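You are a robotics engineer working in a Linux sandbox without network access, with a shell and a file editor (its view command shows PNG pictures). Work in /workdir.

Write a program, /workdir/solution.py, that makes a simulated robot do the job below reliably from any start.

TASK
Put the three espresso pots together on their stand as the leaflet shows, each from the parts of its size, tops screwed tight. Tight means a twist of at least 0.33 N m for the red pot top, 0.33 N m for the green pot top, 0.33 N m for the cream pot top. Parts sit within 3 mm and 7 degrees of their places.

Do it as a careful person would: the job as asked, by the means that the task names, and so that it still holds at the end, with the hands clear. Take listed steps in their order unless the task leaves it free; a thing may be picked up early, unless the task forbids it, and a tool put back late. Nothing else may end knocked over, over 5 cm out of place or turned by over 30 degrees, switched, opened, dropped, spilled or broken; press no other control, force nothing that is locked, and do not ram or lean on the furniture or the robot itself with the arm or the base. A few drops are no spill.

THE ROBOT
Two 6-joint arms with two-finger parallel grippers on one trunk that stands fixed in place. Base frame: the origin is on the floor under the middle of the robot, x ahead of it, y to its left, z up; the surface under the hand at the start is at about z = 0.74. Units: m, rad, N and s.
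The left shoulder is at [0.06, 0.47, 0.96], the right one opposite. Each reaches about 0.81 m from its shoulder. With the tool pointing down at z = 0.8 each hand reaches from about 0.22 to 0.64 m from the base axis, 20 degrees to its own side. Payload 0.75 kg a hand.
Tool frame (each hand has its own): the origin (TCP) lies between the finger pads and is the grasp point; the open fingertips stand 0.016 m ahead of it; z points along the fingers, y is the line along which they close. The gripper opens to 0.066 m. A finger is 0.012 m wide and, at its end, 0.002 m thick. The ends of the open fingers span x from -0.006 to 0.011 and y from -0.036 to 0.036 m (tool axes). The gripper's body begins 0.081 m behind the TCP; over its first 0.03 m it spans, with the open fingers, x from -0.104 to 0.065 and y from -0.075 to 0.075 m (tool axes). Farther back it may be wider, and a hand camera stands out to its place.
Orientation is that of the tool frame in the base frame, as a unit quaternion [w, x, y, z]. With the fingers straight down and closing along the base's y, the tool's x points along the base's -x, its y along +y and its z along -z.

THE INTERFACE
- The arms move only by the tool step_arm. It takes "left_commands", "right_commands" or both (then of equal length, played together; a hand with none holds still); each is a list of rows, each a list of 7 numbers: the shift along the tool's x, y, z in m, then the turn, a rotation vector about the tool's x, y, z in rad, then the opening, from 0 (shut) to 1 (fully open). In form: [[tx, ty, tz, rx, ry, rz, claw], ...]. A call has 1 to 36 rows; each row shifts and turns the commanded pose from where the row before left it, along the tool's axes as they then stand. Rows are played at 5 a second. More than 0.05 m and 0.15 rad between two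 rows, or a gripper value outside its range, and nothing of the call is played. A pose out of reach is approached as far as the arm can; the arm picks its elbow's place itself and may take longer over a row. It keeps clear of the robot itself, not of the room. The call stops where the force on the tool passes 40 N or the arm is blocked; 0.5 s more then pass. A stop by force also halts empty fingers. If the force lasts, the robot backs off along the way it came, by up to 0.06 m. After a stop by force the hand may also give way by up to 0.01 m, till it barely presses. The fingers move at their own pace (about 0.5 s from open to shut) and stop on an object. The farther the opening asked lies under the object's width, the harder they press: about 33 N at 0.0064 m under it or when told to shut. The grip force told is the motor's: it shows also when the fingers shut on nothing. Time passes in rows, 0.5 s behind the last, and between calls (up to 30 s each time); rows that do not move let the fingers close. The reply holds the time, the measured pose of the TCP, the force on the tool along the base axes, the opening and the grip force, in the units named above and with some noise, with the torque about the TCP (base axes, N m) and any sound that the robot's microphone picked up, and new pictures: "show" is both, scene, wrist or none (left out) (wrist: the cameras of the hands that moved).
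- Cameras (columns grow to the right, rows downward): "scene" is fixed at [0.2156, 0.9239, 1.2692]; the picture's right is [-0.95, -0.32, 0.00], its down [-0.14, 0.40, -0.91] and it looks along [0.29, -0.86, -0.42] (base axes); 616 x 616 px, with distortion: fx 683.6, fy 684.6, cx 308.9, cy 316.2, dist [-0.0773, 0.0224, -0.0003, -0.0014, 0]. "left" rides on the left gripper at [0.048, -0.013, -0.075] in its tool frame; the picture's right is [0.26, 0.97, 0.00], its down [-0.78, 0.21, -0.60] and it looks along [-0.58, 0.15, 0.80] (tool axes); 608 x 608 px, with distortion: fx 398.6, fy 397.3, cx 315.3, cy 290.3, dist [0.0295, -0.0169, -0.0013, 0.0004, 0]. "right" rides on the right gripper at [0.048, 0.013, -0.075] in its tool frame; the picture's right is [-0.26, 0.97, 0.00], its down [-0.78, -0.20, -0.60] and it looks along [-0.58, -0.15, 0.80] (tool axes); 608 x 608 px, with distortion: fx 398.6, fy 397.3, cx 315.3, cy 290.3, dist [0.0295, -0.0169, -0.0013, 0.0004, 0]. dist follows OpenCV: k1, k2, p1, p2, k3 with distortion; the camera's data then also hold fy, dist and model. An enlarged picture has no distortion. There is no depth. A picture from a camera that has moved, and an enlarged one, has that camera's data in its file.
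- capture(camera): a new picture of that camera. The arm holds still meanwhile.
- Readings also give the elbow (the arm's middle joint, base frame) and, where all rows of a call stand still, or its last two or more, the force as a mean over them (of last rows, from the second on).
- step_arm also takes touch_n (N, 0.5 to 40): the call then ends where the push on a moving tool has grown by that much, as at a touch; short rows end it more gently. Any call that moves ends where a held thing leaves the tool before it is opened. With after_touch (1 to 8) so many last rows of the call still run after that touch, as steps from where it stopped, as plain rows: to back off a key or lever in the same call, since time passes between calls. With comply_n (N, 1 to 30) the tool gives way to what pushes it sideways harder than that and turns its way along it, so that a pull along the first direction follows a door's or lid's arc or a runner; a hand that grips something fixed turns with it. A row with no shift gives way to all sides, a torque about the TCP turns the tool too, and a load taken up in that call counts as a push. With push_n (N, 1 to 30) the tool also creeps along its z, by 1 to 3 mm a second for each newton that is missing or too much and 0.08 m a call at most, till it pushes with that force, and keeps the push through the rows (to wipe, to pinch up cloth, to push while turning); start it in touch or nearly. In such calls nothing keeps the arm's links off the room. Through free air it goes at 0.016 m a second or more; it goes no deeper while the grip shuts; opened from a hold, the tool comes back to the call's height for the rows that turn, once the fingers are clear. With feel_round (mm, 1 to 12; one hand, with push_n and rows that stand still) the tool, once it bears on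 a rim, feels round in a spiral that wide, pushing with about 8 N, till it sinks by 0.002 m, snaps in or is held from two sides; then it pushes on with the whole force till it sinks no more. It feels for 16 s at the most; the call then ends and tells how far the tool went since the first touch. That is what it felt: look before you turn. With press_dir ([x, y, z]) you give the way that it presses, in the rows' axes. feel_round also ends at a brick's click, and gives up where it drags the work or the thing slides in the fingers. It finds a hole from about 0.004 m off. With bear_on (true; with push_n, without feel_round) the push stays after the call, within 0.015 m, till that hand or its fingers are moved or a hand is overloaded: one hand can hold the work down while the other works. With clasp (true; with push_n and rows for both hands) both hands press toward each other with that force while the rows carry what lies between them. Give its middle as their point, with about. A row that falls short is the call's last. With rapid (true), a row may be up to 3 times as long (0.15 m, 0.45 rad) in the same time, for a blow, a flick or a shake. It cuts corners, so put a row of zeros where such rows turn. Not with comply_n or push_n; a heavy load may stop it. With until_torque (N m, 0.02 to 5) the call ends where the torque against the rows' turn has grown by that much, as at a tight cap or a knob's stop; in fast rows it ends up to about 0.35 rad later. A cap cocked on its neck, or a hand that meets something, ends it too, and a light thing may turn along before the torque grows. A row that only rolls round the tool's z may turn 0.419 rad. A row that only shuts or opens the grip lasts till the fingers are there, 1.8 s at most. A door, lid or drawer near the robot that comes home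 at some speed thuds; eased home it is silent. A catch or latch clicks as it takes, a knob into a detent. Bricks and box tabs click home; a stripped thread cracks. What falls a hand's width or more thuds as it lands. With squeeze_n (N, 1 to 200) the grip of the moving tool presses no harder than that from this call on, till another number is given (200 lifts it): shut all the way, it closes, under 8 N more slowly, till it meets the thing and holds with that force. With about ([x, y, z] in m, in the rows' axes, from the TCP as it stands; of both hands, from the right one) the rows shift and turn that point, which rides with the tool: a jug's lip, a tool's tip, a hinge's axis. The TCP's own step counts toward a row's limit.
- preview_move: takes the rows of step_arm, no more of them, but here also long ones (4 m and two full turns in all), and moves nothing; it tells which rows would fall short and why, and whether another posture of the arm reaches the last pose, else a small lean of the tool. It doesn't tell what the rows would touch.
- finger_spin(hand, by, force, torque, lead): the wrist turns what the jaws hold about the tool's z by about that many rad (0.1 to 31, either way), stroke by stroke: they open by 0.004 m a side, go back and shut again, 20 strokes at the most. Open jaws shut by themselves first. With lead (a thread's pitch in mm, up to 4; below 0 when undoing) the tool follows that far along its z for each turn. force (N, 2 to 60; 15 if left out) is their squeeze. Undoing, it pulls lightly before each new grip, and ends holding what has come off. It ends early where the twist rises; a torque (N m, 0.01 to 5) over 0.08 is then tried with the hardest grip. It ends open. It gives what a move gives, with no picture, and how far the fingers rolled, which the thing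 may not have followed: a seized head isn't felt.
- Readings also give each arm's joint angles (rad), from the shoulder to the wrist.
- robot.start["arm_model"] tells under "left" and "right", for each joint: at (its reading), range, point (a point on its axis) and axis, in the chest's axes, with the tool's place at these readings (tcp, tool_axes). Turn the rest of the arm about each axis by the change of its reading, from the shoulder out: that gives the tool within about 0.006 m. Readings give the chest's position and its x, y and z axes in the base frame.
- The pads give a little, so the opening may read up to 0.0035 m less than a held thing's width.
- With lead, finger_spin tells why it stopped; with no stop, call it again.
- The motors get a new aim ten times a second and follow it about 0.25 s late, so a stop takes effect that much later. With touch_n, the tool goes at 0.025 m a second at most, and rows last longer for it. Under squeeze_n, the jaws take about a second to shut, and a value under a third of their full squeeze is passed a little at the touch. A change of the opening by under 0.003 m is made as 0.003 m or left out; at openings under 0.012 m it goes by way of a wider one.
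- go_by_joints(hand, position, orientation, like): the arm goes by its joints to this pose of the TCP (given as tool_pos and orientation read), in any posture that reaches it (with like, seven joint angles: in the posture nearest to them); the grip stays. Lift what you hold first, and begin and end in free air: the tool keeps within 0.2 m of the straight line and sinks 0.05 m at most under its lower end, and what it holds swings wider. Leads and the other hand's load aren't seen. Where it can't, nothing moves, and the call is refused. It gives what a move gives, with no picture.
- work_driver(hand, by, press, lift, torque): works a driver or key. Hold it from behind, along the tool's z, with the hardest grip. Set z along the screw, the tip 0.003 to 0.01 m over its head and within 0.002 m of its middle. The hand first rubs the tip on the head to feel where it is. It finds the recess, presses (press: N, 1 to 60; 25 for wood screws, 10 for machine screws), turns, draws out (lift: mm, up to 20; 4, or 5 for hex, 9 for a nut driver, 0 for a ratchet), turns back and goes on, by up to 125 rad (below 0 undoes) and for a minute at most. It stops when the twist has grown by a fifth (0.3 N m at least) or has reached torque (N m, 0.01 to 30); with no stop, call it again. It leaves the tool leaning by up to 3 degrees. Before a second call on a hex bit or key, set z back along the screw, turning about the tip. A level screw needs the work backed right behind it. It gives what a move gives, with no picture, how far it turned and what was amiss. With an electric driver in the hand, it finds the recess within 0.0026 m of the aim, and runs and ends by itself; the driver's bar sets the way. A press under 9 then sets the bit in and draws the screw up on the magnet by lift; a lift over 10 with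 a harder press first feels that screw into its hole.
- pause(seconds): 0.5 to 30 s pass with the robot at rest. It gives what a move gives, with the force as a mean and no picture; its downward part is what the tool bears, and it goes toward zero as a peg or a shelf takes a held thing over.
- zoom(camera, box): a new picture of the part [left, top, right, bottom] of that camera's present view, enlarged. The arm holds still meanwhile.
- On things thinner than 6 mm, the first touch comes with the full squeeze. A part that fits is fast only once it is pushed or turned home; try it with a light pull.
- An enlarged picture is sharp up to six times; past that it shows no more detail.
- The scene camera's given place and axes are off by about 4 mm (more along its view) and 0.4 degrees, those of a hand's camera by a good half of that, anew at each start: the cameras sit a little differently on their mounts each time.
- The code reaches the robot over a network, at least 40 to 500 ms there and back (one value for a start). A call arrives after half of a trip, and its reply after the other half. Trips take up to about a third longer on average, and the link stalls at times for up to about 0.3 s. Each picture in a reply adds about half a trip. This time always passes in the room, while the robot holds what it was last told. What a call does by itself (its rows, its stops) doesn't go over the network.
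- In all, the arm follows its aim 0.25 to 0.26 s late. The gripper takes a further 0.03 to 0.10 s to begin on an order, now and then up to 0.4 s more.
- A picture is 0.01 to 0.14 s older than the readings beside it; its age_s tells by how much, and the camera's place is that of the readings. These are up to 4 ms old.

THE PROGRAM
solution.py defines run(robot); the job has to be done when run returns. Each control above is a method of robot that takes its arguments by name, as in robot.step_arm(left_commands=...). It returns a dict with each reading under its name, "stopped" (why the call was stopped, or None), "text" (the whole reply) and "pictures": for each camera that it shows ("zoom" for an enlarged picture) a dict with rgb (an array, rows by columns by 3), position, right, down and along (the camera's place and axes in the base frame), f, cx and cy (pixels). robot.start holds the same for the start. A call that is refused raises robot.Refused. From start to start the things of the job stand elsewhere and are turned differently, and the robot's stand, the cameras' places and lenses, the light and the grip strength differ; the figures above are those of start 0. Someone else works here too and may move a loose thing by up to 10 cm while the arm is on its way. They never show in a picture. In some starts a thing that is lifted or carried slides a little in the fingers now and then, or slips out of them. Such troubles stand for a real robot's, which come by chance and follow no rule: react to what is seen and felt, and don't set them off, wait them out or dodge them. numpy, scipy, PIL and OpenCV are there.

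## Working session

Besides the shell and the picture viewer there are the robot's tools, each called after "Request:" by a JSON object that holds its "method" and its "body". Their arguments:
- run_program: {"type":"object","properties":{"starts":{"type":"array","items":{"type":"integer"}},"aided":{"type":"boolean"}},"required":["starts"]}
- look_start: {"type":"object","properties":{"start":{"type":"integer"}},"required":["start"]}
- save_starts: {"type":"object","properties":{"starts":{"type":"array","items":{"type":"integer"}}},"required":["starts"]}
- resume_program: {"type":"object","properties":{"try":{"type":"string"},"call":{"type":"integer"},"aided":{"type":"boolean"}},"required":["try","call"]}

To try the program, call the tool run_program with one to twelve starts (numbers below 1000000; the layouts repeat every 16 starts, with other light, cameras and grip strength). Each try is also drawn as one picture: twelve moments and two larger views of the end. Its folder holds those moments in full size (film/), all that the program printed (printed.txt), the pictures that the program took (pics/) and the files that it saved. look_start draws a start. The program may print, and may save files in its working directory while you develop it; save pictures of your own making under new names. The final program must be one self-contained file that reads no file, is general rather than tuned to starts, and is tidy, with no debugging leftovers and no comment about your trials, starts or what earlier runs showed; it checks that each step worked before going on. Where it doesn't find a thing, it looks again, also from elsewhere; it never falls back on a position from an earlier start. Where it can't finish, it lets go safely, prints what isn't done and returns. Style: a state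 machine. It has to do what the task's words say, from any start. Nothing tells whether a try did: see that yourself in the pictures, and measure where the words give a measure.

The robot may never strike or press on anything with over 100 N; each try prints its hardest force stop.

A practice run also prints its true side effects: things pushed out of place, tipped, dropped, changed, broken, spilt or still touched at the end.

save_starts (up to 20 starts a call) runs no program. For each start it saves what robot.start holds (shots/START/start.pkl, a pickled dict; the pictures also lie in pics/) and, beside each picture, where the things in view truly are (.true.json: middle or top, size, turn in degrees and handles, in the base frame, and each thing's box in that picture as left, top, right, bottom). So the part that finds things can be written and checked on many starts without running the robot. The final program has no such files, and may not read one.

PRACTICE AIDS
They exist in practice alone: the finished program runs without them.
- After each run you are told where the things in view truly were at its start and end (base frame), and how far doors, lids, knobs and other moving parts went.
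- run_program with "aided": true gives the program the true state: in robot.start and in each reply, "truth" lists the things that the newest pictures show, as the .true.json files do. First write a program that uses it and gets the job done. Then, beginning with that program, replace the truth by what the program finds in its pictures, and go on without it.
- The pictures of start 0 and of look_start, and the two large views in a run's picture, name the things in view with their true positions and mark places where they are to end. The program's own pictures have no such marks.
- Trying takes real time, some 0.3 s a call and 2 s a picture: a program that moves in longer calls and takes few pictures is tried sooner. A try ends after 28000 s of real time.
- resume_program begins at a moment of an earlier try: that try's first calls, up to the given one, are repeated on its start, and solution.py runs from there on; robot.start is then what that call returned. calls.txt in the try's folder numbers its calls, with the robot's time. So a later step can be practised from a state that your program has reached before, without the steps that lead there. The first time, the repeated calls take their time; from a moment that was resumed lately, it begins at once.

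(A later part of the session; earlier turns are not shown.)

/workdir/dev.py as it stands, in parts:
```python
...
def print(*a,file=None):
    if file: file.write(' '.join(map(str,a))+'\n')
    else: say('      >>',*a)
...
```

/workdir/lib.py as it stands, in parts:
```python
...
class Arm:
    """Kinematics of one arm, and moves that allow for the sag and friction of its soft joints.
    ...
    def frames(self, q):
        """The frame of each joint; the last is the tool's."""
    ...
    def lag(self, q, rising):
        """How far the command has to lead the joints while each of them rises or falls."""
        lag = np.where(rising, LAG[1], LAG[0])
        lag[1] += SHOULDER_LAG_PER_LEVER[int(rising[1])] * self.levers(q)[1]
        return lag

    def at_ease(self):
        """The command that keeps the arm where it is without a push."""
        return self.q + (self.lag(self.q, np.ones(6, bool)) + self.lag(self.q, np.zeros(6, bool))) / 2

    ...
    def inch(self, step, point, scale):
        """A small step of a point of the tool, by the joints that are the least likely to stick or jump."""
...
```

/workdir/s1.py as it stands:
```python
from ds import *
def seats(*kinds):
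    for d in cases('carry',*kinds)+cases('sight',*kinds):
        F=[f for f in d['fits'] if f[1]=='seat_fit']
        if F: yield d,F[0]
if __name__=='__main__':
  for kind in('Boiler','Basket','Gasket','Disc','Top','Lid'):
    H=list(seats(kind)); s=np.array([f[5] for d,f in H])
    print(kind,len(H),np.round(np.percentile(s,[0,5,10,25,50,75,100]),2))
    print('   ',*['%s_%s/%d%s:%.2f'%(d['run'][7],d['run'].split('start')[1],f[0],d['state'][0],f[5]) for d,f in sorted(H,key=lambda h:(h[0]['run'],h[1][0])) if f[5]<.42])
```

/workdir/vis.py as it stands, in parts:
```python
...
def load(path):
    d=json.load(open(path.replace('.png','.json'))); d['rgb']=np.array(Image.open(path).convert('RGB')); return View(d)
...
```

```bash
cd /workdir; cat src/70_job.py | head -c 29000
```

```text
# ---------------------------------------------------------------- the job

def way_out(pose):
    """The way nearest to straight up along which open fingers leave what is between them."""
    return unit(np.array([0, 0, 1.0]) - pose[Z, Y] * pose[:3, Y])


class Job:
    """The state machine. Each state is a method that does one step, checks it, and names the next state."""

    PATIENCE = 8
    SIGHTINGS = [(0.33, 0, 0, 0), (0.25, 0.1, -1, 0), (0.22, 0.4, -2.2, 0), (0.22, 0.35, 0, 0.3), (0.22, 0.8, 0, 0),
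                 (0.22, 0.35, 0, -0.3), (0.25, 0.1, 1, 0), (0.22, 0.4, 2.2, 0)]
    SURVEY = np.array([(0.32, 0.08), (0.32, 0.3), (0.32, 0.54), (0.48, 0.44), (0.48, 0.18), (0.62, 0.08), (0.62, 0.32),
                       (0.62, 0.56), (0.76, 0.44), (0.76, 0.2)])
    CORNERS = np.array([(0.255, -0.72), (0.86, 0.66)])
    THREAD_LEAD, THREAD_DEPTH, TIGHT, AMPLE_TURN = 2.5 * MM / (2 * np.pi), 5 * MM, 0.33, 18.5

    def __init__(self, robot):
        self.robot, self.room = robot, Room()
        self.hands = [Hand(robot, side) for side in ("left", "right")]
        self.steps = [self.room.parts[kind, size] for kind in STEPS for size in range(3)]
        self.state, self.setbacks = "calibrate", 0
        self.hand, self.part, self.way = self.hands[0], None, None
        self.origin, self.station, self.sighted = None, None, None
        self.looks, self.lowerings, self.span, self.inside = 0, 0, 0.0, False

    def step(self):
        try:
            self.state = getattr(self, self.state)()
        except (Trouble, self.robot.Refused) as trouble:
            self.note(f"In state {self.state}: {trouble}")
            self.state = {"recover": "finish", "finish": None}.get(self.state, "recover")

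    # ------------------------------------------------------------ helpers

    def note(self, setback):
        """Tells of a setback, and remembers where the hand was, so that the next try differs."""
        print(setback)
        (self.part or self).setbacks += 1
        if self.part:
            self.part.failures.append(self.hand.pose())

    def park(self, hand):
        if not hand.parked:
            hand.open_to(FULL_OPENING)
            hand.follow(self.room.path(hand, shift(0.3, -0.47 * hand.mirror, 1.03) @ tool_down(0)))
            hand.parked = True

    def travel(self, hand, pose):
        """Takes a hand through free air to a pose, with the other one out of its way."""
        self.park(self.hands[hand is self.hands[0]])
        self.hand, hand.parked = hand, False
        hand.follow(self.room.path(hand, pose), speed=0.65 if hand.load else 1, rest=1)

    def overlook(self, places, distance, aside=0.0):
        """Views from above of some places on the table, each by the hand on that side."""
        views = []
        for place in sorted(places, key=lambda place: (place[Y] < 0) != (self.hand.side == "right")):
            hand, target = self.hands[int(place[Y] < 0)], np.r_[place[:2], TABLE]
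            pose = self.room.sighting(hand, target, distance, 0.6 * hand.heading_to(target) + aside * hand.mirror, -0.25)
            if pose is not None:
                hand.open_to(FULL_OPENING)
                self.travel(hand, pose)
                views.append(hand.look())
        return views

    def search(self, views, low, high):
        """Looks in the views for all parts that have no pose."""
        for view in views:
            view.cover([apply(self.room.leaflet, Leaflet.CORNERS)])
        wanted = [part for part in self.room.parts.values() if part.pose is None and (part in self.steps or not self.part)]
        area = Area(np.maximum(low, self.CORNERS[0]), np.minimum(high, self.CORNERS[1]))
        Search(views, area).find(wanted, self.room.known())
        self.room.left_end = max([self.room.left_end] + [part.pose[Y, 3] + 0.13 for part in self.room.known()])

    def look_at(self, part):
        return self.hand.look(apply(part.pose, [0, 0, part.shape.height * 0.6]), part.shape.radius + 28 * MM)

    def overhead(self, hand, part):
        """A tool pose for a steep look at a part; None if the hand has none."""
        middle = apply(part.pose, part.middle)
        return self.room.sighting(hand, middle, 0.28, hand.heading_to(middle), -0.2)

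    def examine(self, part, view):
        """Measures a loose part anew. False if it isn't there."""
        fit = examined(part, view, near(self.room.known(part), part.pose, 70 * MM))
        perched = part.lowest(fit.pose) > TABLE + 25 * MM and not part.placed
        least = part.LEAST + (0.05 if lying(fit.pose) else -0.1 if perched else -0.05)
        found = fit.support > least and part.lowest(fit.pose) > TABLE - 7 * MM
        if found:
            part.pose = part.oriented(fit.pose, [view])
        return found

    def hiders(self, thing):
        return near(self.room.known(thing), thing.pose, 0.2)

    def measure_seat(self):
        """Measures what takes the part anew, and with it the rest of that pot."""
        seat, pot = self.room.seat_of(self.part), self.room.pot(self.part.size)
        view = self.look_at(seat)
        for reach in (4 * MM, 12 * MM):
            fit = seat_fit(seat, view, self.hiders(seat), reach)
            if fit.support > 0.35:
                move = fit.pose @ inverse(seat.pose)
                for thing in {seat, *pot}:
                    thing.pose = move @ thing.pose
                return
        raise Trouble(f"the place of the {self.part.name} is not seen")

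    def measure_load(self, least=0.0):
        """Measures how the part lies in the fingers; a change under the least is left out."""
        hand, part = self.hand, self.part
        part.pose = hand.pose() @ hand.load_pose
        fit = held_fit(part, self.look_at(part), hand.pose())
        if fit.support < 0.25:
            raise Trouble(f"the {part.name} is not seen in the fingers")
        if length(apply(fit.pose, part.points()) - apply(part.pose, part.points())).mean() > least:
            part.pose, hand.load_pose = fit.pose, inverse(hand.pose()) @ fit.pose

    def delivery(self):
        """The tool pose that has the held part at its place."""
        place = self.way.place
        if self.way.final:
            place = self.room.place_of(self.part)
            place = place @ turn(Z, self.part.SPINS[np.abs(wrapped(self.part.SPINS + yaw_of(place) - yaw_of(self.way.place))).argmin()])
        return place @ inverse(self.hand.load_pose)

    def reach(self, pose, point, height):
        """Brings the open fingers down round something from a height."""
        hand, above = self.hand, shift(*height * way_out(pose)) @ pose
        hand.glide(above, speed=0.4)
        hand.settle(above, point, across=1 * MM, along=2.5 * MM, tries=5)
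        hand.glide(pose, speed=0.15)
        hand.settle(pose, point, across=1 * MM, along=0.8 * MM, tries=5)

    def shut(self, squeeze):
        """Shuts the fingers; a part that shifts between them as they close may stop the call."""
        try:
            self.hand.grip(0, squeeze_n=squeeze)
        except Trouble:
            self.hand.grip(0)

    def draw_in(self):
        """Draws the fingers together inside a top, and checks that they have come off its wall."""
        opening = max(self.span - 19 * MM, 14 * MM)
        for rest in (1, 8):
            self.hand.grip(opening, rest)
            if self.hand.opening < opening + 6 * MM:
                return
        raise Trouble(f"the fingers are caught in the {self.part.name}")

    def let_go(self):
        """Frees the fingers from what they are round or in, and lifts them off it."""
        hand = self.hand
        hand.load = None
        if self.inside:
            self.draw_in()
        else:
            hand.grip(max(hand.opening + 9 * MM, 13 * MM))
        hand.withdraw(30 * MM * way_out(hand.pose()), speed=0.3)
        self.inside = False

    def holds(self):
        return self.hand.opening > max(1.5 * MM, 0.5 * self.part.width)

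    # ------------------------------------------------------------ getting to know the room

    def calibrate(self):
        """Finds the stand, and learns from sightings of it how the arms and cameras truly sit."""
        for hand in self.hands:
            hand.synchronise()
            self.park(hand)
            hand.find_mount(self.robot.capture(camera=hand.side)["pictures"][hand.side])
        middle, picture = np.array([0.5, 0, TABLE]), self.robot.capture(camera="scene")["pictures"]["scene"]
        fit = find_stand(View(picture, camera_pose(picture)), middle)
        fit = fit or next(filter(None, (find_stand(view, middle) for view in self.overlook([(0.5, 0.1), (0.5, -0.1)], 0.42))), None)
        if fit is None:
            raise Trouble("the stand is not seen")
        calibration = Calibration(self.hands, shift(*fit.pose[:2, 3], TABLE) @ turn(Z, yaw_of(fit.pose)))
        for hand, (distance, lean, roll, side) in itertools.product(self.hands, self.SIGHTINGS):
            target = calibration.stand[:3, 3]
            pose = self.room.sighting(hand, target, distance, hand.heading_to(target), lean, turn(X, side) @ turn(Z, roll))
            if pose is not None:
                self.travel(hand, pose)
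                view = hand.look()
                start = slid(Stand(), calibration.stand, [view], 0.03 if hand.sightings else 0.06)[0]
                fit = Fit(Stand(), start, [0.02] * 3 + [0.06] * 3, [view], np.array([10, 7, 5, 3, 2, 1.5]) * MM)
                if fit.support > 0.45:
                    calibration.add(view, fit)
                    calibration.solve()
        if min(len(hand.sightings) for hand in self.hands) < 4:
            raise Trouble("the stand was not seen from enough sides")
        self.room.set_stand(calibration.stand)
        return "survey"

    def survey(self):
        """Looks over the whole table for the leaflet and the loose parts; again from elsewhere if one is missing."""
        room = self.room
        before = {part: part.pose for part in self.steps if not part.placed}
        for part in before:
            part.pose = None
        for offset, distance, aside in (((0, 0), 0.42, 0), ((0.03, 0.05), 0.36, 0.7)):
            views = self.overlook([*(self.SURVEY + offset), *((self.SURVEY + offset) * [1, -1])], distance, aside)
            room.leaflet = find_leaflet(views, room.stand) if room.leaflet is None else room.leaflet
            if room.leaflet is not None:
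                self.search(views, *self.CORNERS)
                room.bare = room.bare or bare_spots(views)
                if all(part.pose is not None for part in self.steps):
                    break
            views.clear()
        for part, pose in before.items():
            part.pose = pose if part.pose is None else part.pose
        if room.leaflet is None:
            raise Trouble("the leaflet is not seen")
        for size in range(3):
            cup, basket = room.parts[Cup, size], room.parts[Basket, size]
            if cup.pose is None and basket.pose is not None and not basket.placed and not lying(basket.pose):
                cup.pose = shift(*basket.pose[:2, 3], BOARD) if basket.pose[Z, 3] > TABLE + 5 * MM else None
        return "choose"

    def locate(self):
        """Looks for a part round the spot where it was last. One that was lost at its place may sit there after all."""
        part, place = self.part, self.room.place_of(self.part)
        part.lost_at, part.pose = apply(part.pose, part.middle), None
        offsets = np.array([(-0.06, 0), (0.03, 0.07), (0.03, -0.07)]) @ turn(Z, part.setbacks)[:2, :2]
        views = self.overlook(part.lost_at[:2] + offsets, 0.33)
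        if views:
            self.search(views, part.lost_at[:2] - 0.2, part.lost_at[:2] + 0.2)
        if part.pose is None and length((part.lost_at - place[:3, 3])[:2]) < 35 * MM and self.looks < 3:
            part.pose, self.station = place, None
            return "verify"
        return "choose"

    # ------------------------------------------------------------ moving a part

    def choose(self):
        """Takes the leaflet's next step, for the pots not given up: a missing part first, else the least troubled one."""
        lost = {part.size for part in self.steps if part.setbacks > self.PATIENCE}
        due = [part for part in self.steps if part.size not in lost and not (part.placed and part.tight)]
        if not due:
            return "finish"
        self.part = min((part for part in due if type(part) is type(due[0])),
                        key=lambda part: (part.pose is not None, part.setbacks // 3))
        self.looks, self.station, self.sighted = 0, None, None
        if self.part.pose is None:
            self.part.setbacks += self.PATIENCE // 2
            return "survey"
        if self.part.placed:
            return "enter"
        self.way = self.room.route(self.hands, self.part)
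        if self.way.cost == np.inf:
            self.note(f"No hand can take the {self.part.name} where it is seen.")
            return "locate"
        return "approach"

    def unsighted(self):
        """Whether the part will hide its place once it is held, and the hand has not measured that place yet."""
        return isinstance(self.part, Top) and self.way.final and self.sighted is not self.way.hand

    def sight(self):
        """Measures the part's place with the empty hand, turned as it will bring the part."""
        part, hand, room, seat = self.part, self.way.hand, self.room, self.room.seat_of(self.part)
        hand.open_to(FULL_OPENING)
        self.travel(hand, room.vantage(hand, self.way.place @ self.way.grasp, part, seat, room.pot(part.size)[1:]))
        self.measure_seat()
        self.sighted = hand
        return "approach"

    def close_vantage(self):
        """A tool pose over the grasp from which the camera sees the part."""
        part, hand, pose = self.part, self.way.hand, self.part.pose @ self.way.grasp
        hand.open_to(part.width + 14 * MM)
        return self.room.vantage(hand, shift(*part.over() * way_out(pose)) @ pose, part, part)

    def approach(self):
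        """Measures the part from close by with the hand turned as it will take it; or from above, if that view is poor."""
        if self.unsighted():
            return "sight"
        part, hand, pose, steep = self.part, self.way.hand, self.close_vantage(), None
        if unit((pose @ hand.mount)[:3, 3] - apply(part.pose, part.middle))[Z] < 0.45 or part.setbacks % 2:
            steep = self.overhead(hand, part)
        self.travel(hand, pose if steep is None else steep)
        if not self.examine(part, self.look_at(part)):
            self.note(f"The {part.name} is not where it was.")
            return "locate"
        part.pose, self.looks = part.levelled(part.pose), self.looks + 1
        self.way = self.room.route(self.hands if self.looks < 3 else [hand], part)
        if self.way.cost == np.inf:
            raise Trouble(f"no hand can take the {part.name}")
        turned = steep is None and length(between(pose, part.pose @ self.way.grasp)[3:]) > 0.4
        if self.unsighted() or self.looks < 4 and (self.way.hand is not hand or turned):
            return "approach"
        return "take" if steep is None else "align"

    def align(self):
        """Corrects a measure from above by a look with the hand turned as it will take the part."""
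        part = self.part
        self.travel(self.hand, self.close_vantage())
        fit = flat_fit(part, self.look_at(part), near(self.room.known(part), part.pose, 70 * MM))
        if fit.support < 0.15:
            self.note(f"The {part.name} is no longer seen.")
            return "locate"
        part.pose = part.levelled(fit.pose) if fit.support > 0.3 else part.pose
        return "take"

    def take(self):
        """Grips the part, checks its width, and lifts it."""
        part, hand = self.part, self.hand
        self.reach(part.pose @ self.way.grasp, Fingers.TIP, part.over())
        self.shut(part.SQUEEZE)
        if not self.holds() or not -3.5 * MM < hand.opening - part.width < part.SLACK * MM:
            raise Trouble(f"the fingers did not close on the {part.name} as they should")
        if part.HOLD:
            self.shut(part.HOLD)
        pads = Fingers.TIP - [0, 0, part.bite]
        hand.load, hand.load_pose, self.origin = part, inverse(hand.pose()) @ part.pose, part.pose
        hand.load_pose[Y, 3] -= apply(hand.load_pose @ self.way.grasp, pads)[Y]
        lifts = np.array([shift(z=height * MM) for height in (20, 35, 50, 65, 80)])
        gaps = self.room.clearance(apply(lifts @ hand.pose(), hand.points()), [part])
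        hand.withdraw(lifts[np.argmax(gaps >= min(8 * MM, gaps.max())), :3, 3], speed=0.3)
        return "carry"

    def carry(self):
        """Brings the part over its place, and measures both from there."""
        part, hand, room = self.part, self.hand, self.room
        pose = shift(z=part.hover()) @ self.delivery()
        seat, measuring = room.seat_of(part), self.way.final and not self.sighted
        others = [other for other in room.pot(part.size) if other is not seat]
        self.travel(hand, room.vantage(hand, pose, part, seat, others) if measuring else shift(z=20 * MM) @ pose)
        if not self.holds():
            raise Trouble(f"the {part.name} has slipped out")
        self.measure_load()
        if measuring:
            self.measure_seat()
        self.lowerings = 0
        return "lower"

    def lower(self):
        """Lines the part up, lowers it as far as the fingers allow, and lets go; or lifts it again if it is held up."""
        part, hand = self.part, self.hand
        entry, stop = (part.ENTRY * MM, part.STOP * MM) if self.way.final else (4 * MM, (1 if part.TIPPY else -1) * MM)
        hand.glide(*(shift(z=height) @ self.delivery() for height in (part.hover(), entry + 3 * MM)), speed=0.3, rest=1)
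        self.measure_load(1 * MM)
        pose, point = self.delivery(), apply(hand.load_pose, [0, 0, part.nose * self.way.final])
        spare = (1 if stop < entry else 0.5) * MM
        ready = hand.settle(shift(z=entry + spare) @ pose, point, along=2 * spare + 0.8 * MM, tries=12, lifting=False)
        if stop < entry:
            ready = hand.sink(shift(z=stop) @ pose, point)
        self.lowerings += 1
        if not ready and self.lowerings < 3:
            return "lower"
        part.pose = pose @ hand.load_pose
        self.let_go()
        self.station, self.looks = hand.pose(), 0
        return "verify" if self.way.final else "choose"

    def verify(self):
        """Checks that the part sits in its place."""
        part, hand, room = self.part, self.way.hand, self.room
        place = room.place_of(part)
        part.pose, self.looks = shift(*place[:3, 3]) @ turn(Z, yaw_of(part.pose)), self.looks + 1
        pose = self.overhead(hand, part) if self.station is None or self.looks > 1 else None
        if pose is None:
            station = hand.pose() if self.station is None else self.station
            pose = room.vantage(hand, shift(z=-15 * MM) @ station, part, part, room.pot(part.size))
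        self.travel(hand, pose)
        view = self.look_at(part)
        fit = placed_fit(part, view, self.hiders(part))
        if fit.support > part.LEAST - 0.05:
            part.pose = part.oriented(fit.pose, [view])
        elif not self.examine(part, view):
            self.note(f"The {part.name} is not seen in its place.")
            return "verify" if self.looks == 1 else "locate"
        miss = part.pose[:3, 3] - place[:3, 3]
        twisted = len(part.SPINS) < len(SPINS) and abs(wrapped(yaw_of(part.pose) - yaw_of(place), np.pi / 5)) > 6 * DEG
        if length(miss[:2]) < part.OFF_CENTRE * MM and miss[Z] < 2 * MM and tilt_of(part.pose) < 2.7 * DEG and not twisted:
            part.pose, part.placed = shift(z=-miss[Z]) @ part.levelled(part.pose), True
            return "choose"
        self.note(f"The {part.name} does not sit well.")
        fits = room.parts[Boiler, part.size].width + length(miss[:2]) + 2 * MM < FULL_OPENING
        flat = isinstance(part, (Gasket, Disc)) and length(miss) < 8 * MM
        return "centre" if flat and fits and part.setbacks % 3 and part.setbacks <= self.PATIENCE else "choose"

    def centre(self):
        """Nudges a gasket or disc home, along its slope, by a light pinch of the boiler's neck."""
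        hand, part, boiler = self.hand, self.part, self.room.parts[Boiler, self.part.size]
        miss = (part.pose - boiler.pose)[:2, 3]
        pose = self.room.pinch(hand, boiler, unit(part.pose[:2, Z] if tilt_of(part.pose) > 2 * DEG else miss))
        hand.open_to(FULL_OPENING)
        self.travel(hand, shift(z=35 * MM) @ pose)
        self.reach(shift(*miss / 2) @ pose, Fingers.TIP, 18 * MM)
        self.shut(6)
        self.let_go()
        self.station, self.looks = hand.pose(), 0
        return "verify"

    # ------------------------------------------------------------ screwing a top

    def enter(self):
        """Puts the fingers into the top, and spreads them to feel its width."""
        top = self.part
        self.way = self.room.strokes(self.hands, top)
        if self.way.cost == np.inf:
            raise Trouble(f"no hand can turn the {top.name}")
        hand, hub = self.way.hand, top.hub(self.way.lean)
        hand.open_to(max(top.span - 20 * MM, 15 * MM))
        self.travel(hand, self.room.vantage(hand, shift(z=25 * MM) @ top.spread(self.way, 1), top, top))
        if not self.examine(top, self.look_at(top)):
            self.note(f"The {top.name} is not seen on its boiler.")
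            top.placed, self.looks = False, 0
            return "locate"
        top.pose, top.drift = top.levelled(top.pose), 0.0
        top.turned, top.push = min(top.turned, self.AMPLE_TURN - 2.5), min(top.push, 20)
        self.inside, self.span = True, top.span
        self.reach(top.spread(self.way, 1), hub, 25 * MM)
        hand.grip(top.span + 2 * MM, rest=2, squeeze_n=200)
        self.span = hand.opening - np.clip(0.47 * (top.span + 2 * MM - hand.opening), 0, 3 * MM)
        return "stroke"

    def stroke(self):
        """Turns the top by one stroke and feels the twist. The push lets the boiler slip on the stand only when it is tight."""
        top, hand, way = self.part, self.hand, self.way
        hub, poses, ahead = top.hub(way.lean), top.spread(way, np.linspace(1, -1, 9)), turn(Z, way.heading)[:3, X]
        offsets = np.array([shift(*share * top.drift * ahead) for share in np.linspace(0.4, 1, 9)])
        arc, pressed = hand.joints(poses), hand.joints(offsets @ poses)
        hand.press(arc[0], hub, (0, 0, 4, 8), self.span - 2 * MM)
        hand.press(pressed[0], hub, (12, top.push), self.span + 3 * MM)
        strain = hand.force
        hand.follow(pressed, speed=0.6, rest=1, point=hub, push=top.push)
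        miss, strain = hand.miss(poses[-1], hub)[:3], max(strain, hand.force)
        if miss[Z] < -10 * MM:
            raise Trouble(f"the fingers have lost the {top.name}")
        top.twists.append(hand.twist)
        hand.press(arc[-1], hub, (8, 0), self.span - 2 * MM)
        self.draw_in()
        if top.turned * self.THREAD_LEAD < self.THREAD_DEPTH:
            top.pose = shift(z=-2 * way.half * self.THREAD_LEAD) @ top.pose
        top.turned += 2 * way.half
        if (top.rises()[-3:] > self.TIGHT + 0.03).sum() >= 2 or top.turned > self.AMPLE_TURN + 3 * (way.lean < 0.4):
            return "leave"
        top.drift = np.clip(top.drift + 0.6 * miss @ ahead, -8 * MM, 8 * MM)
        if top.turned > 8 and top.push < 21 or top.turned > 13.5 and strain < 31:
            top.push = min(top.push + 3, 31)
        elif strain > 37:
            top.push -= 2
        hand.follow(np.vstack([hand.q, arc[::-1]]), rest=1)
        hand.settle(top.spread(way, 1), hub, across=1 * MM, along=2 * MM, tries=2)
        return "stroke"

    def leave(self):
        """Takes the fingers out, and checks that the top has gone down its thread and is tight."""
        top, hand = self.part, self.hand
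        self.let_go()
        self.travel(hand, self.room.vantage(hand, shift(z=-15 * MM) @ hand.pose(), top, top))
        if not self.examine(top, self.look_at(top)):
            raise Trouble(f"the {top.name} is not seen")
        depth = self.room.place_of(top)[Z, 3] - top.pose[Z, 3]
        twisted = top.rises()[-4:].max() > self.TIGHT or top.turned > self.AMPLE_TURN
        top.pose, top.tight = top.levelled(top.pose), depth > 3 * MM and twisted
        if not top.tight:
            self.note(f"The {top.name} is not tight yet.")
            top.setbacks, top.placed = top.setbacks + 2, depth > 0.5 * MM
            top.turned, top.twists = max(depth, 0) / self.THREAD_LEAD, []
        return "choose"

    # ------------------------------------------------------------ setbacks, and the end

    def recover(self):
        """Frees the hand after a setback, keeping hold of a part if it still can go on with it."""
        hand, part, lately = self.hand, self.part, self.hand.lately
        hand.read(self.robot.pause(seconds=1))
        hand.synchronise()
        if hand.load and self.holds():
            hand.withdraw([0, 0, 20 * MM])
            if part.setbacks > self.PATIENCE:
                self.way = self.way._replace(place=self.origin, final=False)
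            if part.setbacks <= self.PATIENCE + 2:
                return "carry"
        if hand.load and not self.holds():
            part.pose, hand.load, self.looks = hand.pose(lately) @ hand.load_pose, None, 0
            hand.withdraw([0, 0, 30 * MM])
            return "locate"
        if part is None:
            return "finish" if self.setbacks > 2 else "calibrate" if self.room.stand is None else "survey"
        self.let_go()
        return "choose"

    def finish(self):
        """Takes the hands clear, and tells what is not done."""
        for part in self.steps:
            if not (part.placed and part.tight):
                print(f"Not done: the {part.name} is not {'tight' if part.placed else 'in its place'}.")
        for hand in sorted(self.hands, key=lambda hand: hand is not self.hand):
            if hand is not self.hand or not self.inside:
                self.park(hand)


def run(robot):
    job = Job(robot)
    while job.state:
        job.step()
```

```bash
cd /workdir; cat dev.py; cat ed.py; cat build.sh; cat dry.py; ls *.py; ls runs | tail -30
```

```text
import json as _json, pickle as _pickle, time as _time, traceback as _tb
np.set_printoptions(precision=4, suppress=True, linewidth=200)
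SZ={'small':0,'medium':1,'large':2,'red':0,'green':1,'cream':2}
class Rec:
    """dev wrapper: logs calls and saves pictures under the call number"""
    def __init__(s, robot, n=0):
        s.robot=robot; s.n=n; s.start=robot.start; s.Refused=robot.Refused; s.log=open('log.jsonl','w'); s.truth={}
        s.note(robot.start)
    def note(s,r):
        for t in r.get('truth',[]) or []:
            w=t['name'].split()
            s.truth[(w[-1],SZ.get(w[0]))]=dict(t,n=s.n)
    def __getattr__(s,name):
        def call(**kw):
            s.n+=1
            r=getattr(s.robot,name)(**kw); s.note(r)
            d={k:v for k,v in r.items() if k not in('pictures','text','chest axes','chest position')}
            d.update(n=s.n,call=name,kw={k:(len(v) if 'commands' in k else v) for k,v in kw.items()})
            extra=[l for l in r.get('text','').split('\n') if l and not l.startswith(('left','right','chest','time'))]
            if name not in('capture','zoom') and extra: d['text']=extra
            s.log.write(_json.dumps(d,default=str)+'\n'); s.log.flush()
            return r
        return call
def dump(name,obj): _pickle.dump(obj,open(name+'.pkl','wb'))
def savepic(robot,pic,name,**extra):
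    d=dict(pic,**extra); d['rgb']=cv2.imencode('.png',pic['rgb'][...,::-1],[cv2.IMWRITE_PNG_COMPRESSION,1])[1].tobytes()
    dump('p%04d_%s'%(robot.n,name),d)
def mm(v): return np.round(np.asarray(v)*1e3,1).tolist()
def say(*a):
    with open('dev.txt','a') as f: print(*a,file=f)
def print(*a,file=None):
    if file: file.write(' '.join(map(str,a))+'\n')
    else: say('      >>',*a)
_send=Arm.send
def _logged(self,aims,**o):
    q0=self.q.copy()
    try: return _send(self,aims,**o)
    finally:
        with open('lag.jsonl','a') as f: f.write(_json.dumps([self.robot.n,self.side,len(aims),q0.tolist(),self.q.tolist(),self.aim.tolist(),0,self.rising.tolist(),self.opening])+'\n')
Arm.send=_logged
_view_of=Hand.view_of
def _saved(self,p):
    v=_view_of(self,p); v.n=self.robot.n
    if p is not self.lens: savepic(self.robot,p,self.side,side=self.side,q=self.q,opening=self.opening,pose=v.pose,tool=self.pose())
    return v
Hand.view_of=_saved
class _P(_pickle.Pickler):
    def persistent_id(s,o):
        if isinstance(o,Rec): return 'robot'
        if isinstance(o,type) and globals().get(o.__name__) is o: return 'cls:'+o.__name__ if o.__module__==Job.__module__ or o in(Transfer,Strokes) else None
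        if isinstance(o,np.ndarray) and o.shape==(608,608,3): return 'blank'
def checkpoint(robot,state,name=''):
    _P(open('ck%04d%s.pkl'%(robot.n,name),'wb')).dump((robot.n,robot.truth,state))
def restore(robot,path):
    class U(_pickle.Unpickler):
        def persistent_load(s,i): return robot if i=='robot' else np.zeros((608,608,3),np.uint8) if i=='blank' else globals()[i[4:]]
    robot.n,robot.truth,state=U(open('/workdir/runs/'+path,'rb')).load(); return state
def scenezoom(robot,at,r,name='scene'):
    p=robot.scene; v=View(p,camera_pose(p)); half=int(np.clip(r*v.scale(np.array(at)),51,300)); c,w=np.clip(v.project(np.array(at)),half,v.size-half).astype(int).tolist()
    Z_=robot.zoom(camera='scene',box=[c-half,w-half,c+half,w+half])['pictures']['zoom']
    cv2.imwrite('z%04d_%s.png'%(robot.n,name),Z_['rgb'][...,::-1])
_inch=Arm.inch
def _inch2(self,step,point,scale):
    a=apply(self.pose(),point); q=self.aim.copy(); _inch(self,step,point,scale)
    with open('inch.txt','a') as f: print(self.robot.n,'want',mm(step[:3]),'got',mm(apply(self.pose(),point)-a),'dq',mm(self.aim-q),self.reply[self.side+'_force'],file=f)
Arm.inch=_inch2
_settle=Arm.settle
def _settle2(self,pose,point=(0,0,0),**k):
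    n=self.robot.n; ok=_settle(self,pose,point,**k)
    if k.get('tries')==12: say('      settled',n,self.robot.n,ok,mm(-self.miss(pose,point)[:3]))
    elif not ok and k.get('tries')!=2: say('      unsettled',n,self.robot.n,mm(self.miss(pose,point)))
    return ok
Arm.settle=_settle2
_sink=Arm.sink
def _sink2(self,pose,point,**k):
    n=self.robot.n; left=_sink(self,pose,point,**k); say('      sink',n,self.robot.n,mm(-self.miss(pose,point)[:3]),'q',np.round(self.q,2)); return left
Arm.sink=_sink2
def _fitlog(name):
    f0=globals()[name]
    def f(part,view,*a):
        before=part.pose.copy(); fit=f0(part,view,*a); nm=getattr(part,'name','ring')
        if nm=='ring' and not isinstance(part.shape,Ring): return fit
        say('     ',name,getattr(view,'n',0),nm,'n%d sup %.2f'%(fit.count,fit.support),mm(between(before,fit.pose)[:3]),'tilt %.1f'%(tilt_of(fit.pose)/DEG))
        with open('fits.pkl','ab') as o: _pickle.dump((getattr(view,'n',0),name,nm,before,fit.pose,fit.support,[(x.local) for x in fit.outlines]),o)
        return fit
    globals()[name]=f
for _n in('flat_fit','examined','held_fit','seat_fit','placed_fit'): _fitlog(_n)
def _true_offset(robot,job,part):
    T=robot.truth; k=(type(part).__name__.lower(),part.size)
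    if k not in T: return ''
    t=T[k]; seat=job.room.seat_of(part)
    if part.RESTS_ON:
        u=T.get((part.RESTS_ON.__name__.lower(),part.size))
        if u is None: return ''
        ref=np.array(u['centre'])+[0,0,seat.shape.height/2+part.level]
    else:
        u=T['stand',None]; ref=apply(shift(*u['centre'][:2],TABLE)@turn(Z,u['yaw']*DEG),Stand.SEATS[part.size])
    return 'TRUE %s tilt %s yaw %s (%d)'%(mm(np.array(t['centre'])-[0,0,part.shape.height/2]-ref),t.get('tilt'),t.get('yaw'),t['n']-robot.n)
RESUME=None; STOP_AT=None; HOOK=None; FZ=[]
_follow=Arm.follow
def _follow2(self,*a,**k):
    _follow(self,*a,**k)
    if k.get('push'): Job.fz='%d/%d/%d'%(k['push'],self.reply[self.side+'_force'][2],self.force)
Arm.follow=_follow2; Job.fz=0
def run(robot):
    robot=Rec(robot); robot.scene=robot.start['pictures'].get('scene')
    job=restore(robot,RESUME) if RESUME else Job(robot)
    if HOOK and HOOK(job): return
    last=None
    while job.state:
        state,t0=job.state,_time.process_time()
        if state!='stroke' or last!='stroke': checkpoint(robot,job,'_'+state)
        if STOP_AT and STOP_AT(job): break
        if state in('approach','enter'):
            w=job.way; say(robot.n,'==',state,job.part.name,*(('%s cost %.2f final %s pitch %.2f'%(w.hand.side,w.cost,w.final,np.arccos(-w.grasp[2,2])),'at',mm(job.part.pose[:3,3])) if state=='approach' else ()))
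        elif state not in('choose','stroke'): say(robot.n,' ',state)
        try: job.step()
        except Exception: _tb.print_exc(); say(_tb.format_exc()); break
        last=state; dt=_time.process_time()-t0
        if dt>8: say('      cpu %.0f s'%dt)
        if job.state in('recover','locate'): say('      !!',job.state,job.hand.reply.get('stopped'),'open',mm(job.hand.opening))
        if state=='take' and job.hand.load: say('      open',mm(job.hand.opening),'of',mm(job.part.width))
        if state=='enter': say('      way',job.way.hand.side,np.round([job.way.cost,job.way.lean,job.way.half],2),'span',mm(job.span),'of',mm(job.part.span),'q',np.round(job.hand.q,2))
        if state=='stroke': t=robot.truth.get(('boiler',job.part.size),{}); FZ.append('%s:%.0f:%s,%s'%(job.fz,job.part.drift*1e3,int(t.get('yaw',0)),t.get('tilt')))
        if state=='stroke' and job.state!='stroke': say('      fz',*FZ); FZ.clear()
        if state=='stroke' and job.state!='stroke': say('      twists',job.part.twists,'turned %.1f'%job.part.turned)
        if state in('verify','leave') and job.part.pose is not None: say('      offset',mm((job.part.pose-job.room.place_of(job.part))[:3,3]),job.state,job.part.placed,job.part.tight,_true_offset(robot,job,job.part))
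        if state=='survey': say('      missing',[p.name for p in job.room.parts.values() if p.pose is None],'bare',len(job.room.bare))
    checkpoint(robot,job,'_end')
def sub(path,*pairs):
    s=open('/workdir/'+path).read()
    for a,b in zip(pairs[::2],pairs[1::2]):
        assert s.count(a)==1,(s.count(a),a)
        s=s.replace(a,b)
    open('/workdir/'+path,'w').write(s)
def swap(path,start,end,new):
    s=open('/workdir/'+path).read(); assert s.count(start)==1,(s.count(start),start)
    i=s.index(start); j=s.index(end,i+1) if end else len(s)
    open('/workdir/'+path,'w').write(s[:i]+new+s[j:])
#!/bin/bash
# build.sh [extra files]: solution.py = src/* + extras
cd /workdir; cat src/*.py "$@" > solution.py; cat src/*.py > lib.py; python3 -m py_compile solution.py
RESUME='041_start0/ck0077_approach.pkl'
def HOOK(job):
    # dry run: all fits return the prior
    global flat_fit,examined,held_fit,seat_fit,placed_fit
    class F:
        def __init__(s,part,*a): s.pose=part.pose; s.support=.9
    flat_fit=examined=held_fit=seat_fit=placed_fit=F
    for p in job.room.parts.values():
        q=type(p)(p.size); q.pose=p.pose; p.__dict__=q.__dict__
    job.inside=False; job.room.left_end=.7; job.station=job.sighted=None; job.hands[0].force=job.hands[1].force=0; job.robot.robot.hold=0
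    grip=Arm.grip
    def g(self,opening,rest=0,**o):
        r=grip(self,opening,rest,**o)
        if opening==0: self.robot.robot.hold=job.part.width
        else: self.robot.robot.hold=0
        self.opening=max(self.opening,self.robot.robot.hold); return r
    Arm.grip=g
    rd=Arm.read
    def r2(self,reply):
        rd(self,reply); self.opening=max(self.opening,getattr(self.robot.robot,'hold',0)) if self.claw==0 else self.opening; return reply
    Arm.read=r2
    Arm.lag=lambda self,q,rising: np.zeros(6)
an.py
bias.py
cal2.py
cal3.py
ck.py
dev.py
devlib.py
dry.py
ds.py
dv.py
e1.py
e2.py
e3.py
e4.py
e5.py
e_hook.py
e_top.py
ed.py
exp.py
expl.py
fing.py
fitstand.py
fo.py
fs2.py
h1.py
h2.py
h3.py
h4.py
h5.py
h6.py
hy.py
kin.py
lag0.py
lag1.py
lag2.py
leans.py
lib.py
m0.py
mock.py
mont.py
p1.py
p2.py
p3.py
pl.py
pl2.py
quant.py
s1.py
s2.py
s3.py
sec.py
shapefit.py
shp.py
side.py
solution.py
st.py
st2.py
stiff.py
sv.py
t_a.py
t_ang.py
t_bas.py
t_bas2.py
t_cov.py
t_cup.py
t_dbg.py
t_find.py
t_g.py
t_gz.py
t_han.py
t_leaf.py
t_lf2.py
t_lid.py
t_loc.py
t_ly.py
t_ly2.py
t_ly3.py
t_mem.py
t_mint.py
t_mos.py
t_no.py
t_plan.py
t_rank.py
t_ring.py
t_s43.py
t_show.py
t_stand.py
t_str.py
t_sv.py
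t_sv2.py
t_sv3.py
t_top.py
t_tum.py
t_ver.py
t_ver2.py
t_wall.py
t_why.py
th.py
tp.py
tp2.py
tq.py
truth.py
v1.py
v2.py
vis.py
zs.py
043_start42
043_start43
044_start35
045_start35
046_start38
047_start38
048_start51
048_start52
048_start53
048_start54
048_start55
048_start56
048_start57
048_start58
048_start59
048_start60
048_start62
048_start63
049_start68
049_start69
049_start70
049_start71
049_start72
049_start73
049_start74
049_start75
049_start76
049_start77
049_start78
049_start79
```

```bash
cd /workdir; cat s3.py; cat v2.py; cat ds.py; cat mock.py
```

```text
from s1 import *
def pics(kind):
    """(d, picture number) where the pot has `kind` topmost"""
    for d in cases('verify',kind):
        j=jobof(d); e,t=trel(d,j)
        if e is not None and length(e[:2])<3 and e[2]<1.6 and t<=2: yield d,j,d['ns'][0]
    nxt={'Boiler':'Basket','Basket':'Gasket','Gasket':'Disc','Disc':'Top'}[kind]
    for d,f in seats(nxt):
        if f[5]>.34 and (nxt!='Top' or d['state']=='sight'): yield d,jobof(d),f[0]
def rough(part,pose,view):
    grid=np.array([ring_edge(part.shape.radius*s,part.shape.height,count=48)[:,:3] for s in np.linspace(.1,.85,14)])
    px=view.project(apply(pose,grid.reshape(-1,3))); L=np.log(view.sample(px).mean(1)+10).reshape(14,48); ok=view.shows(px).reshape(14,48)
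    return ok,L
test=globals()[sys.argv[1]]
for kind in sys.argv[2:]:
    out=[]
    for d,j,n in pics(kind):
        size=j.part.size; v=viewof(d['run'],n); P=j.room.parts; p=P[test,size]
        if kind=='Boiler':
            if j.part is P[Boiler,size]: j.part.pose=j.room.place_of(j.part)
            P[Basket,size].pose=j.room.place_of(P[Basket,size])
        elif j.part is P[Basket,size]: j.part.pose=j.room.place_of(j.part)
        load=j.hand.load if d['state']=='carry' else None
        H=[Body(load.shape,v.tool@j.hand.load_pose)] if load else []
        p.pose=j.room.place_of(p)
        f=seat_fit(Body(p.shape,spun(p,p.pose,v,4*MM,H)),v,H)
        ok,L=rough(p,f.pose,v); pts=apply(f.pose,np.array([ring_edge(p.shape.radius*s,p.shape.height,count=48)[:,:3] for s in np.linspace(.1,.85,14)]).reshape(-1,3))
        ok&=~hidden(pts,v.eye,H).reshape(14,48)
        g=np.abs(np.diff(L,axis=0))[ok[1:]&ok[:-1]]
        out.append((f.support,np.percentile(g,85) if len(g) else -1,tag(d)+d['state'][0],f.count))
    s=np.array([o[:2] for o in out]); print(kind,len(out),'sup',np.round(np.percentile(s[:,0],[0,2,10,50,90,98,100]),2),'rough',np.round(np.percentile(s[:,1],[0,2,10,50,90,98,100]),3))
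    pos=kind==sys.argv[1]
    print('   ',['%s %.2f n%d'%(o[2],o[0],o[3]) for o in sorted(out,reverse=not pos)[:8]])
    if test is Disc: print('   ',['%s %.3f'%(o[2],o[1]) for o in sorted(out,key=lambda o:o[1],reverse=pos)[:8]])
from ds import *
for kind in sys.argv[1:]:
  E=[]
  for d in cases('verify',kind):
    j=jobof(d); e,t=trel(d,j); p=j.part; room=j.room
    if e is None: continue
    for q in room.pot(p.size)[2:]: q.pose=room.place_of(q)
    v=viewof(d['run'],d['ns'][0]); place=room.place_of(p); p.pose=shift(*place[:3,3])@turn(Z,yaw_of(p.pose))
    f=placed_fit(p,v,j.hiders(p)); p.pose=f.pose; m=(f.pose-place)[:3,3]*1e3
    ref=room.parts[Basket if kind=='Gasket' else Boiler,p.size]
    s=seat_fit(ref,v,j.hiders(ref),6*MM); m2=m-(s.pose-ref.pose)[:3,3]*1e3
    if kind=='Disc': e[:2]=(d['T'][tname(p)][0]-d['T'][tname(ref)][0])[:2]*1e3
    el=np.arcsin(unit(v.eye-place[:3,3])[2])/DEG
    good=length(e[:2])<3 and e[2]<1.2 and t<=2
    if length(e)<6: E.append((length(m[:2]-e[:2]),length(m2[:2]-e[:2]),s.support))
    said=f.support>p.LEAST-.05 and length(m2[:2])<p.OFF_CENTRE and m[2]<2 and tilt_of(f.pose)<2.7*DEG
    if good!=said or length(e)>5 or s.support<.3 or f.support<.5: print(tag(d),'s%d'%p.size,'el%2.0f'%el,'T %5.1f %5.1f t%-3d'%(length(e[:2]),e[2],t),'F %4.1f>%4.1f %5.1f t%.1f sup %.2f seat %.2f'%(length(m[:2]),length(m2[:2]),m[2],tilt_of(f.pose)/DEG,f.support,s.support),'' if good==said else 'FALSE+' if said else 'false-','' if good else 'bad',flush=True)
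  print(kind,np.round(np.percentile(E,[2,10,50,90,98],axis=0).T,2))
"""datasets: verify / sight / held cases"""
from pl import *
NAME.update(Lid='pot lid',Top='pot top')
def tname(p):
    k=type(p).__name__
    return '%s %s'%((('red','green','cream') if k in('Lid','Top') else SIZES)[p.size],NAME[k])
def build():
    D=[]
    for run in sorted(glob.glob('runs/043*')+glob.glob('runs/048_start5[17]')+glob.glob('runs/049*')+sum((glob.glob('runs/%s*'%a) for a in sys.argv[1:]),[])):
        if not os.path.exists(run+'/fits.pkl'): continue
        L=truths(run); cks=sorted(glob.glob(run+'/ck*.pkl'),key=os.path.getmtime); P=picnums(run); F=fits(run)
        for c,nx in zip(cks,cks[1:]):
            st=c.split('_')[-1][:-4]
            if st not in('verify','sight','carry','lower','approach','align'): continue
            n0=int(os.path.basename(c)[2:6]); n1=int(os.path.basename(nx)[2:6])
            ns=[k for k in P if n0<k<=n1]
            if not ns: continue
            n,_,j=U(open(c,'rb')).load(); p=j.part
            T=L[ns[0]][0]
            D.append(dict(run=run,ck=c,state=st,ns=ns,kind=type(p).__name__,size=p.size,T={k:v for k,v in T.items() if SIZES[p.size] in k or ('red','green','cream')[p.size] in k or 'stand' in k},
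                          fits=[f[:6] for f in F if f[0] in ns]))
    pickle.dump(D,open('ds.pkl','wb'))
def jobof(d):
    j=U(open(d['ck'],'rb')).load()[2]
    for p in j.room.parts.values():
        q=type(p)(p.size); p.shape,p.held_shape=q.shape,q.held_shape
        for k,v in q.__dict__.items(): p.__dict__.setdefault(k,v)
    return j
def cases(state,*kinds): return [d for d in pickle.load(open('ds.pkl','rb')) if d['state']==state and (not kinds or d['kind'] in kinds)]
def tag(d): return '%s_%s/%d'%(d['run'][7],d['run'].split('start')[1],d['ns'][0])
def trel(d,j):
    """true offset of the part from its place, and true tilt"""
    p=j.part; T=d['T']; a=T.get(tname(p))
    if p.RESTS_ON is None:
        b=T.get('pot stand'); ref=apply(shift(*b[0][:2],TABLE)@turn(Z,b[3]*DEG),Stand.SEATS[p.size])+[0,0,p.shape.height/2]
    else:
        seat=j.room.seat_of(p); b=T.get(tname(seat))
        if b is None or a is None: return None,None
        ref=b[0]+[0,0,seat.shape.height/2+p.level+p.shape.height/2]
    return (None,None) if a is None else ((a[0]-ref)*1e3,a[1])
if __name__=='__main__': build()
"""python3 mock.py RUN CALL : dry-runs solution.py against ideal arms and blank pictures"""
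import sys,os,json,runpy,pickle,numpy as np
sys.path.insert(0,'/workdir'); import lib
from lib import *
class Mock:
    class Refused(Exception): pass
    def __init__(s,start,reply=None):
        s.start=start; s.arms={k:Arm(s,k) for k in('left','right')}; s.t=0
        for k,a in s.arms.items():
            if reply: a.read(reply)
            a.cmd=a.frames(a.q)[5]
    def reply(s):
        r=dict(stopped=None,text='',pictures={},time_s=s.t)
        for k,a in s.arms.items():
            q=np.zeros(7);q[REAL_JOINTS]=a.q*a.signs
            r.update({k+'_joint angles':q.tolist(),k+'_tool_pos':a.frames(a.q)[5][:3,3].tolist(),k+'_opening':a.opening,k+'_force':[0,0,0],k+'_wrist_torque':[0,0,0],k+'_grasp_force':0})
        return r
    def step_arm(s,**kw):
        for k,a in s.arms.items():
            rows=kw.get(k+'_commands',[]); assert len(rows)<=36
            for r in rows:
                r=np.array(r);assert length(r[:3])<=.05 and (length(r[3:6])<=.15 or abs(r[5])<.42) and 0<=r[6]<=1,r
                a.cmd=a.cmd@nudged(np.eye(4),r[:6]);a.opening=max(r[6]*.066,.005);s.t+=.2
                q=a.solve(a.cmd)
                if not np.isnan(q).any(): a.q=q
        return s.reply()
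    def pic(s,c): return dict(s.start['pictures'][c],rgb=np.full((608,608,3),128,np.uint8))
    def capture(s,camera): return dict(pictures={camera:s.pic(camera)})
    def zoom(s,camera,box): return dict(pictures={'zoom':s.pic(camera)})
    def __getattr__(s,n): return lambda **kw:s.reply()
if __name__=='__main__':
    L=[json.loads(l) for l in open('/workdir/runs/%s/log.jsonl'%sys.argv[1])]
    r=[l for l in L if l['n']<=int(sys.argv[2]) and 'left_opening' in l][-1]
    os.makedirs('/tmp/mock',exist_ok=True);os.chdir('/tmp/mock')
    runpy.run_path('/workdir/solution.py')['run'](Mock(pickle.load(open('/workdir/shots/0/start.pkl','rb')),r))
```

```bash
cd /workdir; grep -n "ENTRY, STOP, RESTS_ON" src_c12/42_parts.py; cat > l9.py <<'E'
from lib import *
import json,pickle,glob
class R: start=pickle.load(open('shots/0/start.pkl','rb'))
A={s:Arm(R,s) for s in('left','right')}
L=[]
for run in glob.glob('runs/049*'):
    ns=set(int(l.split()[0]) for l in open(run+'/inch.txt'))
    for l in open(run+'/lag.jsonl'):
        n,side,k,q0,q,aim,_,rising,op=json.loads(l)
        if n in ns and k==1:
            a=A[side]; a.q=np.array(q)
            L.append(((a.frames(np.array(aim))[5]-a.frames(a.at_ease())[5])[Z,3]*1e3,run[-2:],n))
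v=np.array([l[0] for l in L]); print(len(v),np.round(np.percentile(v,[0,.1,.5,1,2,5,10,25,50,75,95,100]),1))
print([(round(l[0]),l[1],l[2]) for l in sorted(L)[:90]])
E
python3 l9.py; grep -h "settled" runs/049*/dev.txt | grep -v unsett | awk '{print $3-$2, $4}' | sort | uniq -c | sort -k2n
```

```text
136:    ENTRY, STOP, RESTS_ON, PITCHES, AWKWARD = 19, 19, Boiler, np.r_[np.arange(-18, 19) / 10, 0.85, 0.95], 0.7
153:    ENTRY, STOP, RESTS_ON, level, PLAY = 5.5, 5.5, Basket, -3.5 * MM, (0.003, 0.001, 0.003, 0.1, 0.1, 0.1)
175:    ENTRY, STOP, RESTS_ON, level = 4.3, 4.3, Basket, -3 * MM
3366 [-85.2 -57.4 -48.9 -41.6 -35.1 -22.2 -18.8 -15.4 -12.5  -8.9  -3.4  17.2]
[(-85, '79', 321), (-60, '79', 320), (-58, '74', 355), (-58, '75', 537), (-56, '74', 354), (-56, '77', 486), (-55, '75', 536), (-54, '77', 485), (-54, '74', 353), (-52, '75', 461), (-52, '75', 535), (-51, '74', 352), (-51, '77', 484), (-51, '75', 460), (-50, '75', 459), (-50, '74', 351), (-49, '75', 458), (-49, '77', 483), (-48, '75', 534), (-48, '75', 533), (-47, '75', 457), (-47, '74', 350), (-46, '77', 482), (-46, '75', 456), (-45, '74', 349), (-44, '75', 532), (-44, '77', 481), (-43, '74', 348), (-43, '75', 455), (-43, '77', 308), (-42, '77', 497), (-42, '77', 480), (-42, '74', 341), (-42, '75', 531), (-42, '75', 454), (-41, '74', 347), (-41, '77', 496), (-41, '77', 322), (-41, '77', 495), (-41, '77', 479), (-40, '75', 530), (-40, '77', 494), (-39, '74', 346), (-39, '74', 340), (-39, '75', 451), (-39, '77', 493), (-39, '77', 478), (-38, '77', 472), (-38, '77', 477), (-38, '77', 492), (-38, '75', 450), (-38, '74', 339), (-38, '79', 319), (-38, '69', 583), (-38, '77', 307), (-38, '79', 422), (-37, '74', 345), (-37, '75', 529), (-37, '79', 421), (-36, '77', 321), (-36, '69', 582), (-36, '74', 338), (-36, '79',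 420), (-36, '77', 491), (-36, '77', 471), (-36, '75', 449), (-35, '74', 344), (-35, '77', 476), (-35, '75', 528), (-35, '69', 581), (-34, '77', 475), (-34, '79', 425), (-34, '77', 470), (-34, '75', 447), (-34, '75', 448), (-34, '77', 490), (-34, '79', 419), (-34, '75', 527), (-33, '74', 337), (-33, '69', 580), (-33, '75', 446), (-33, '77', 306), (-32, '75', 526), (-32, '77', 489), (-32, '77', 469), (-32, '77', 320), (-31, '75', 525), (-31, '79', 418), (-31, '75', 445), (-30, '74', 336)]
      5 0 True
     55 1 True
     30 2 True
     30 3 True
     24 4 True
     26 5 True
     20 6 True
     18 7 True
      7 8 True
      9 9 True
      8 10 True
      2 11 True
      7 12 True
     18 12 False
```

```bash
cd /workdir; sed -i 's/a.frames(a.at_ease())/a.frames(a.q+a.lag(a.q,np.array(rising)))/' l9.py; python3 l9.py | cut -c1-1500; grep  "settled.*False" runs/049*/dev.txt | grep -v unsett
```

```text
3366 [-67.8 -39.7 -30.3 -24.8 -19.5  -7.9  -4.1  -0.7   1.1   2.8   5.7  10.2]
[(-68, '79', 321), (-46, '79', 320), (-43, '74', 355), (-40, '74', 354), (-39, '75', 537), (-38, '74', 353), (-37, '77', 486), (-36, '74', 352), (-35, '77', 485), (-35, '75', 536), (-34, '74', 351), (-32, '77', 484), (-32, '75', 535), (-32, '75', 461), (-31, '77', 308), (-31, '74', 350), (-31, '75', 460), (-30, '75', 459), (-30, '77', 483), (-29, '77', 322), (-29, '74', 349), (-29, '74', 341), (-29, '75', 458), (-29, '75', 534), (-28, '75', 533), (-27, '74', 348), (-27, '77', 482), (-27, '75', 457), (-26, '74', 340), (-26, '75', 456), (-26, '77', 307), (-26, '74', 347), (-25, '77', 481), (-25, '75', 532), (-25, '74', 339), (-25, '77', 321), (-24, '77', 497), (-24, '74', 346), (-24, '79', 422), (-24, '75', 455), (-23, '69', 583), (-23, '77', 480), (-23, '74', 338), (-23, '75', 451), (-23, '79',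 421), (-23, '77', 472), (-22, '77', 496), (-22, '79', 420), (-22, '75', 531), (-22, '74', 345), (-22, '69', 582), (-22, '75', 454), (-22, '77', 495), (-22, '77', 479), (-22, '75', 450), (-21, '77', 306), (-21, '77', 494), (-21, '69', 581), (-20, '79', 319), (-20, '74', 337), (-20, '75', 530), (-20, '77', 471), (-20, '74', 344), (-20, '77', 493), (-20, '77', 320), (-20, '77', 478), (-20, '79', 419), (-20, '75', 449), (-19, '77', 477), (-19, '77', 492), (-19, '69', 580), (-19, '77', 389), (-19, '77', 470), (-19, '72', 475), (-18, '79', 425), (-18, '75', 529), (-18, '74', 336), (-18, '73', 619), (-18, '75', 448), (-17, '75', 447), (-17, '77', 491), (-17, '79', 418), (-17, '77', 283), (-17,
runs/049_start69/dev.txt:      settled 571 583 False [0.6, 1.1, 1.5]
runs/049_start70/dev.txt:      settled 993 1005 False [0.5, 0.4, -0.4]
runs/049_start70/dev.txt:      settled 1012 1024 False [0.1, -0.0, -6.2]
runs/049_start72/dev.txt:      settled 110 122 False [1.8, 0.0, -1.9]
runs/049_start72/dev.txt:      settled 527 539 False [-0.4, -0.5, 6.0]
runs/049_start73/dev.txt:      settled 354 366 False [0.1, -0.4, -4.1]
runs/049_start73/dev.txt:      settled 368 380 False [-0.7, -0.4, -2.3]
runs/049_start74/dev.txt:      settled 329 341 False [0.4, 0.9, 1.7]
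runs/049_start75/dev.txt:      settled 439 451 False [0.5, 1.0, 1.9]
runs/049_start75/dev.txt:      settled 522 534 False [-0.4, 1.7, 1.4]
runs/049_start76/dev.txt:      settled 232 244 False [-0.3, 0.0, -1.8]
runs/049_start76/dev.txt:      settled 874 886 False [-0.7, -0.4, -7.2]
runs/049_start77/dev.txt:      settled 410 422 False [-0.8, 0.1, -16.5]
runs/049_start77/dev.txt:      settled 460 472 False [0.9, 0.6, 1.5]
runs/049_start77/dev.txt:      settled 474 486 False [0.2, 0.8, 1.7]
runs/049_start77/dev.txt:      settled 829 841 False [-0.7, -1.0, -8.2]
runs/049_start78/dev.txt:      settled 385 397 False [-1.0, -0.6, -4.4]
runs/049_start79/dev.txt:      settled 410 422 False [0.9, 0.8, 1.4]
```

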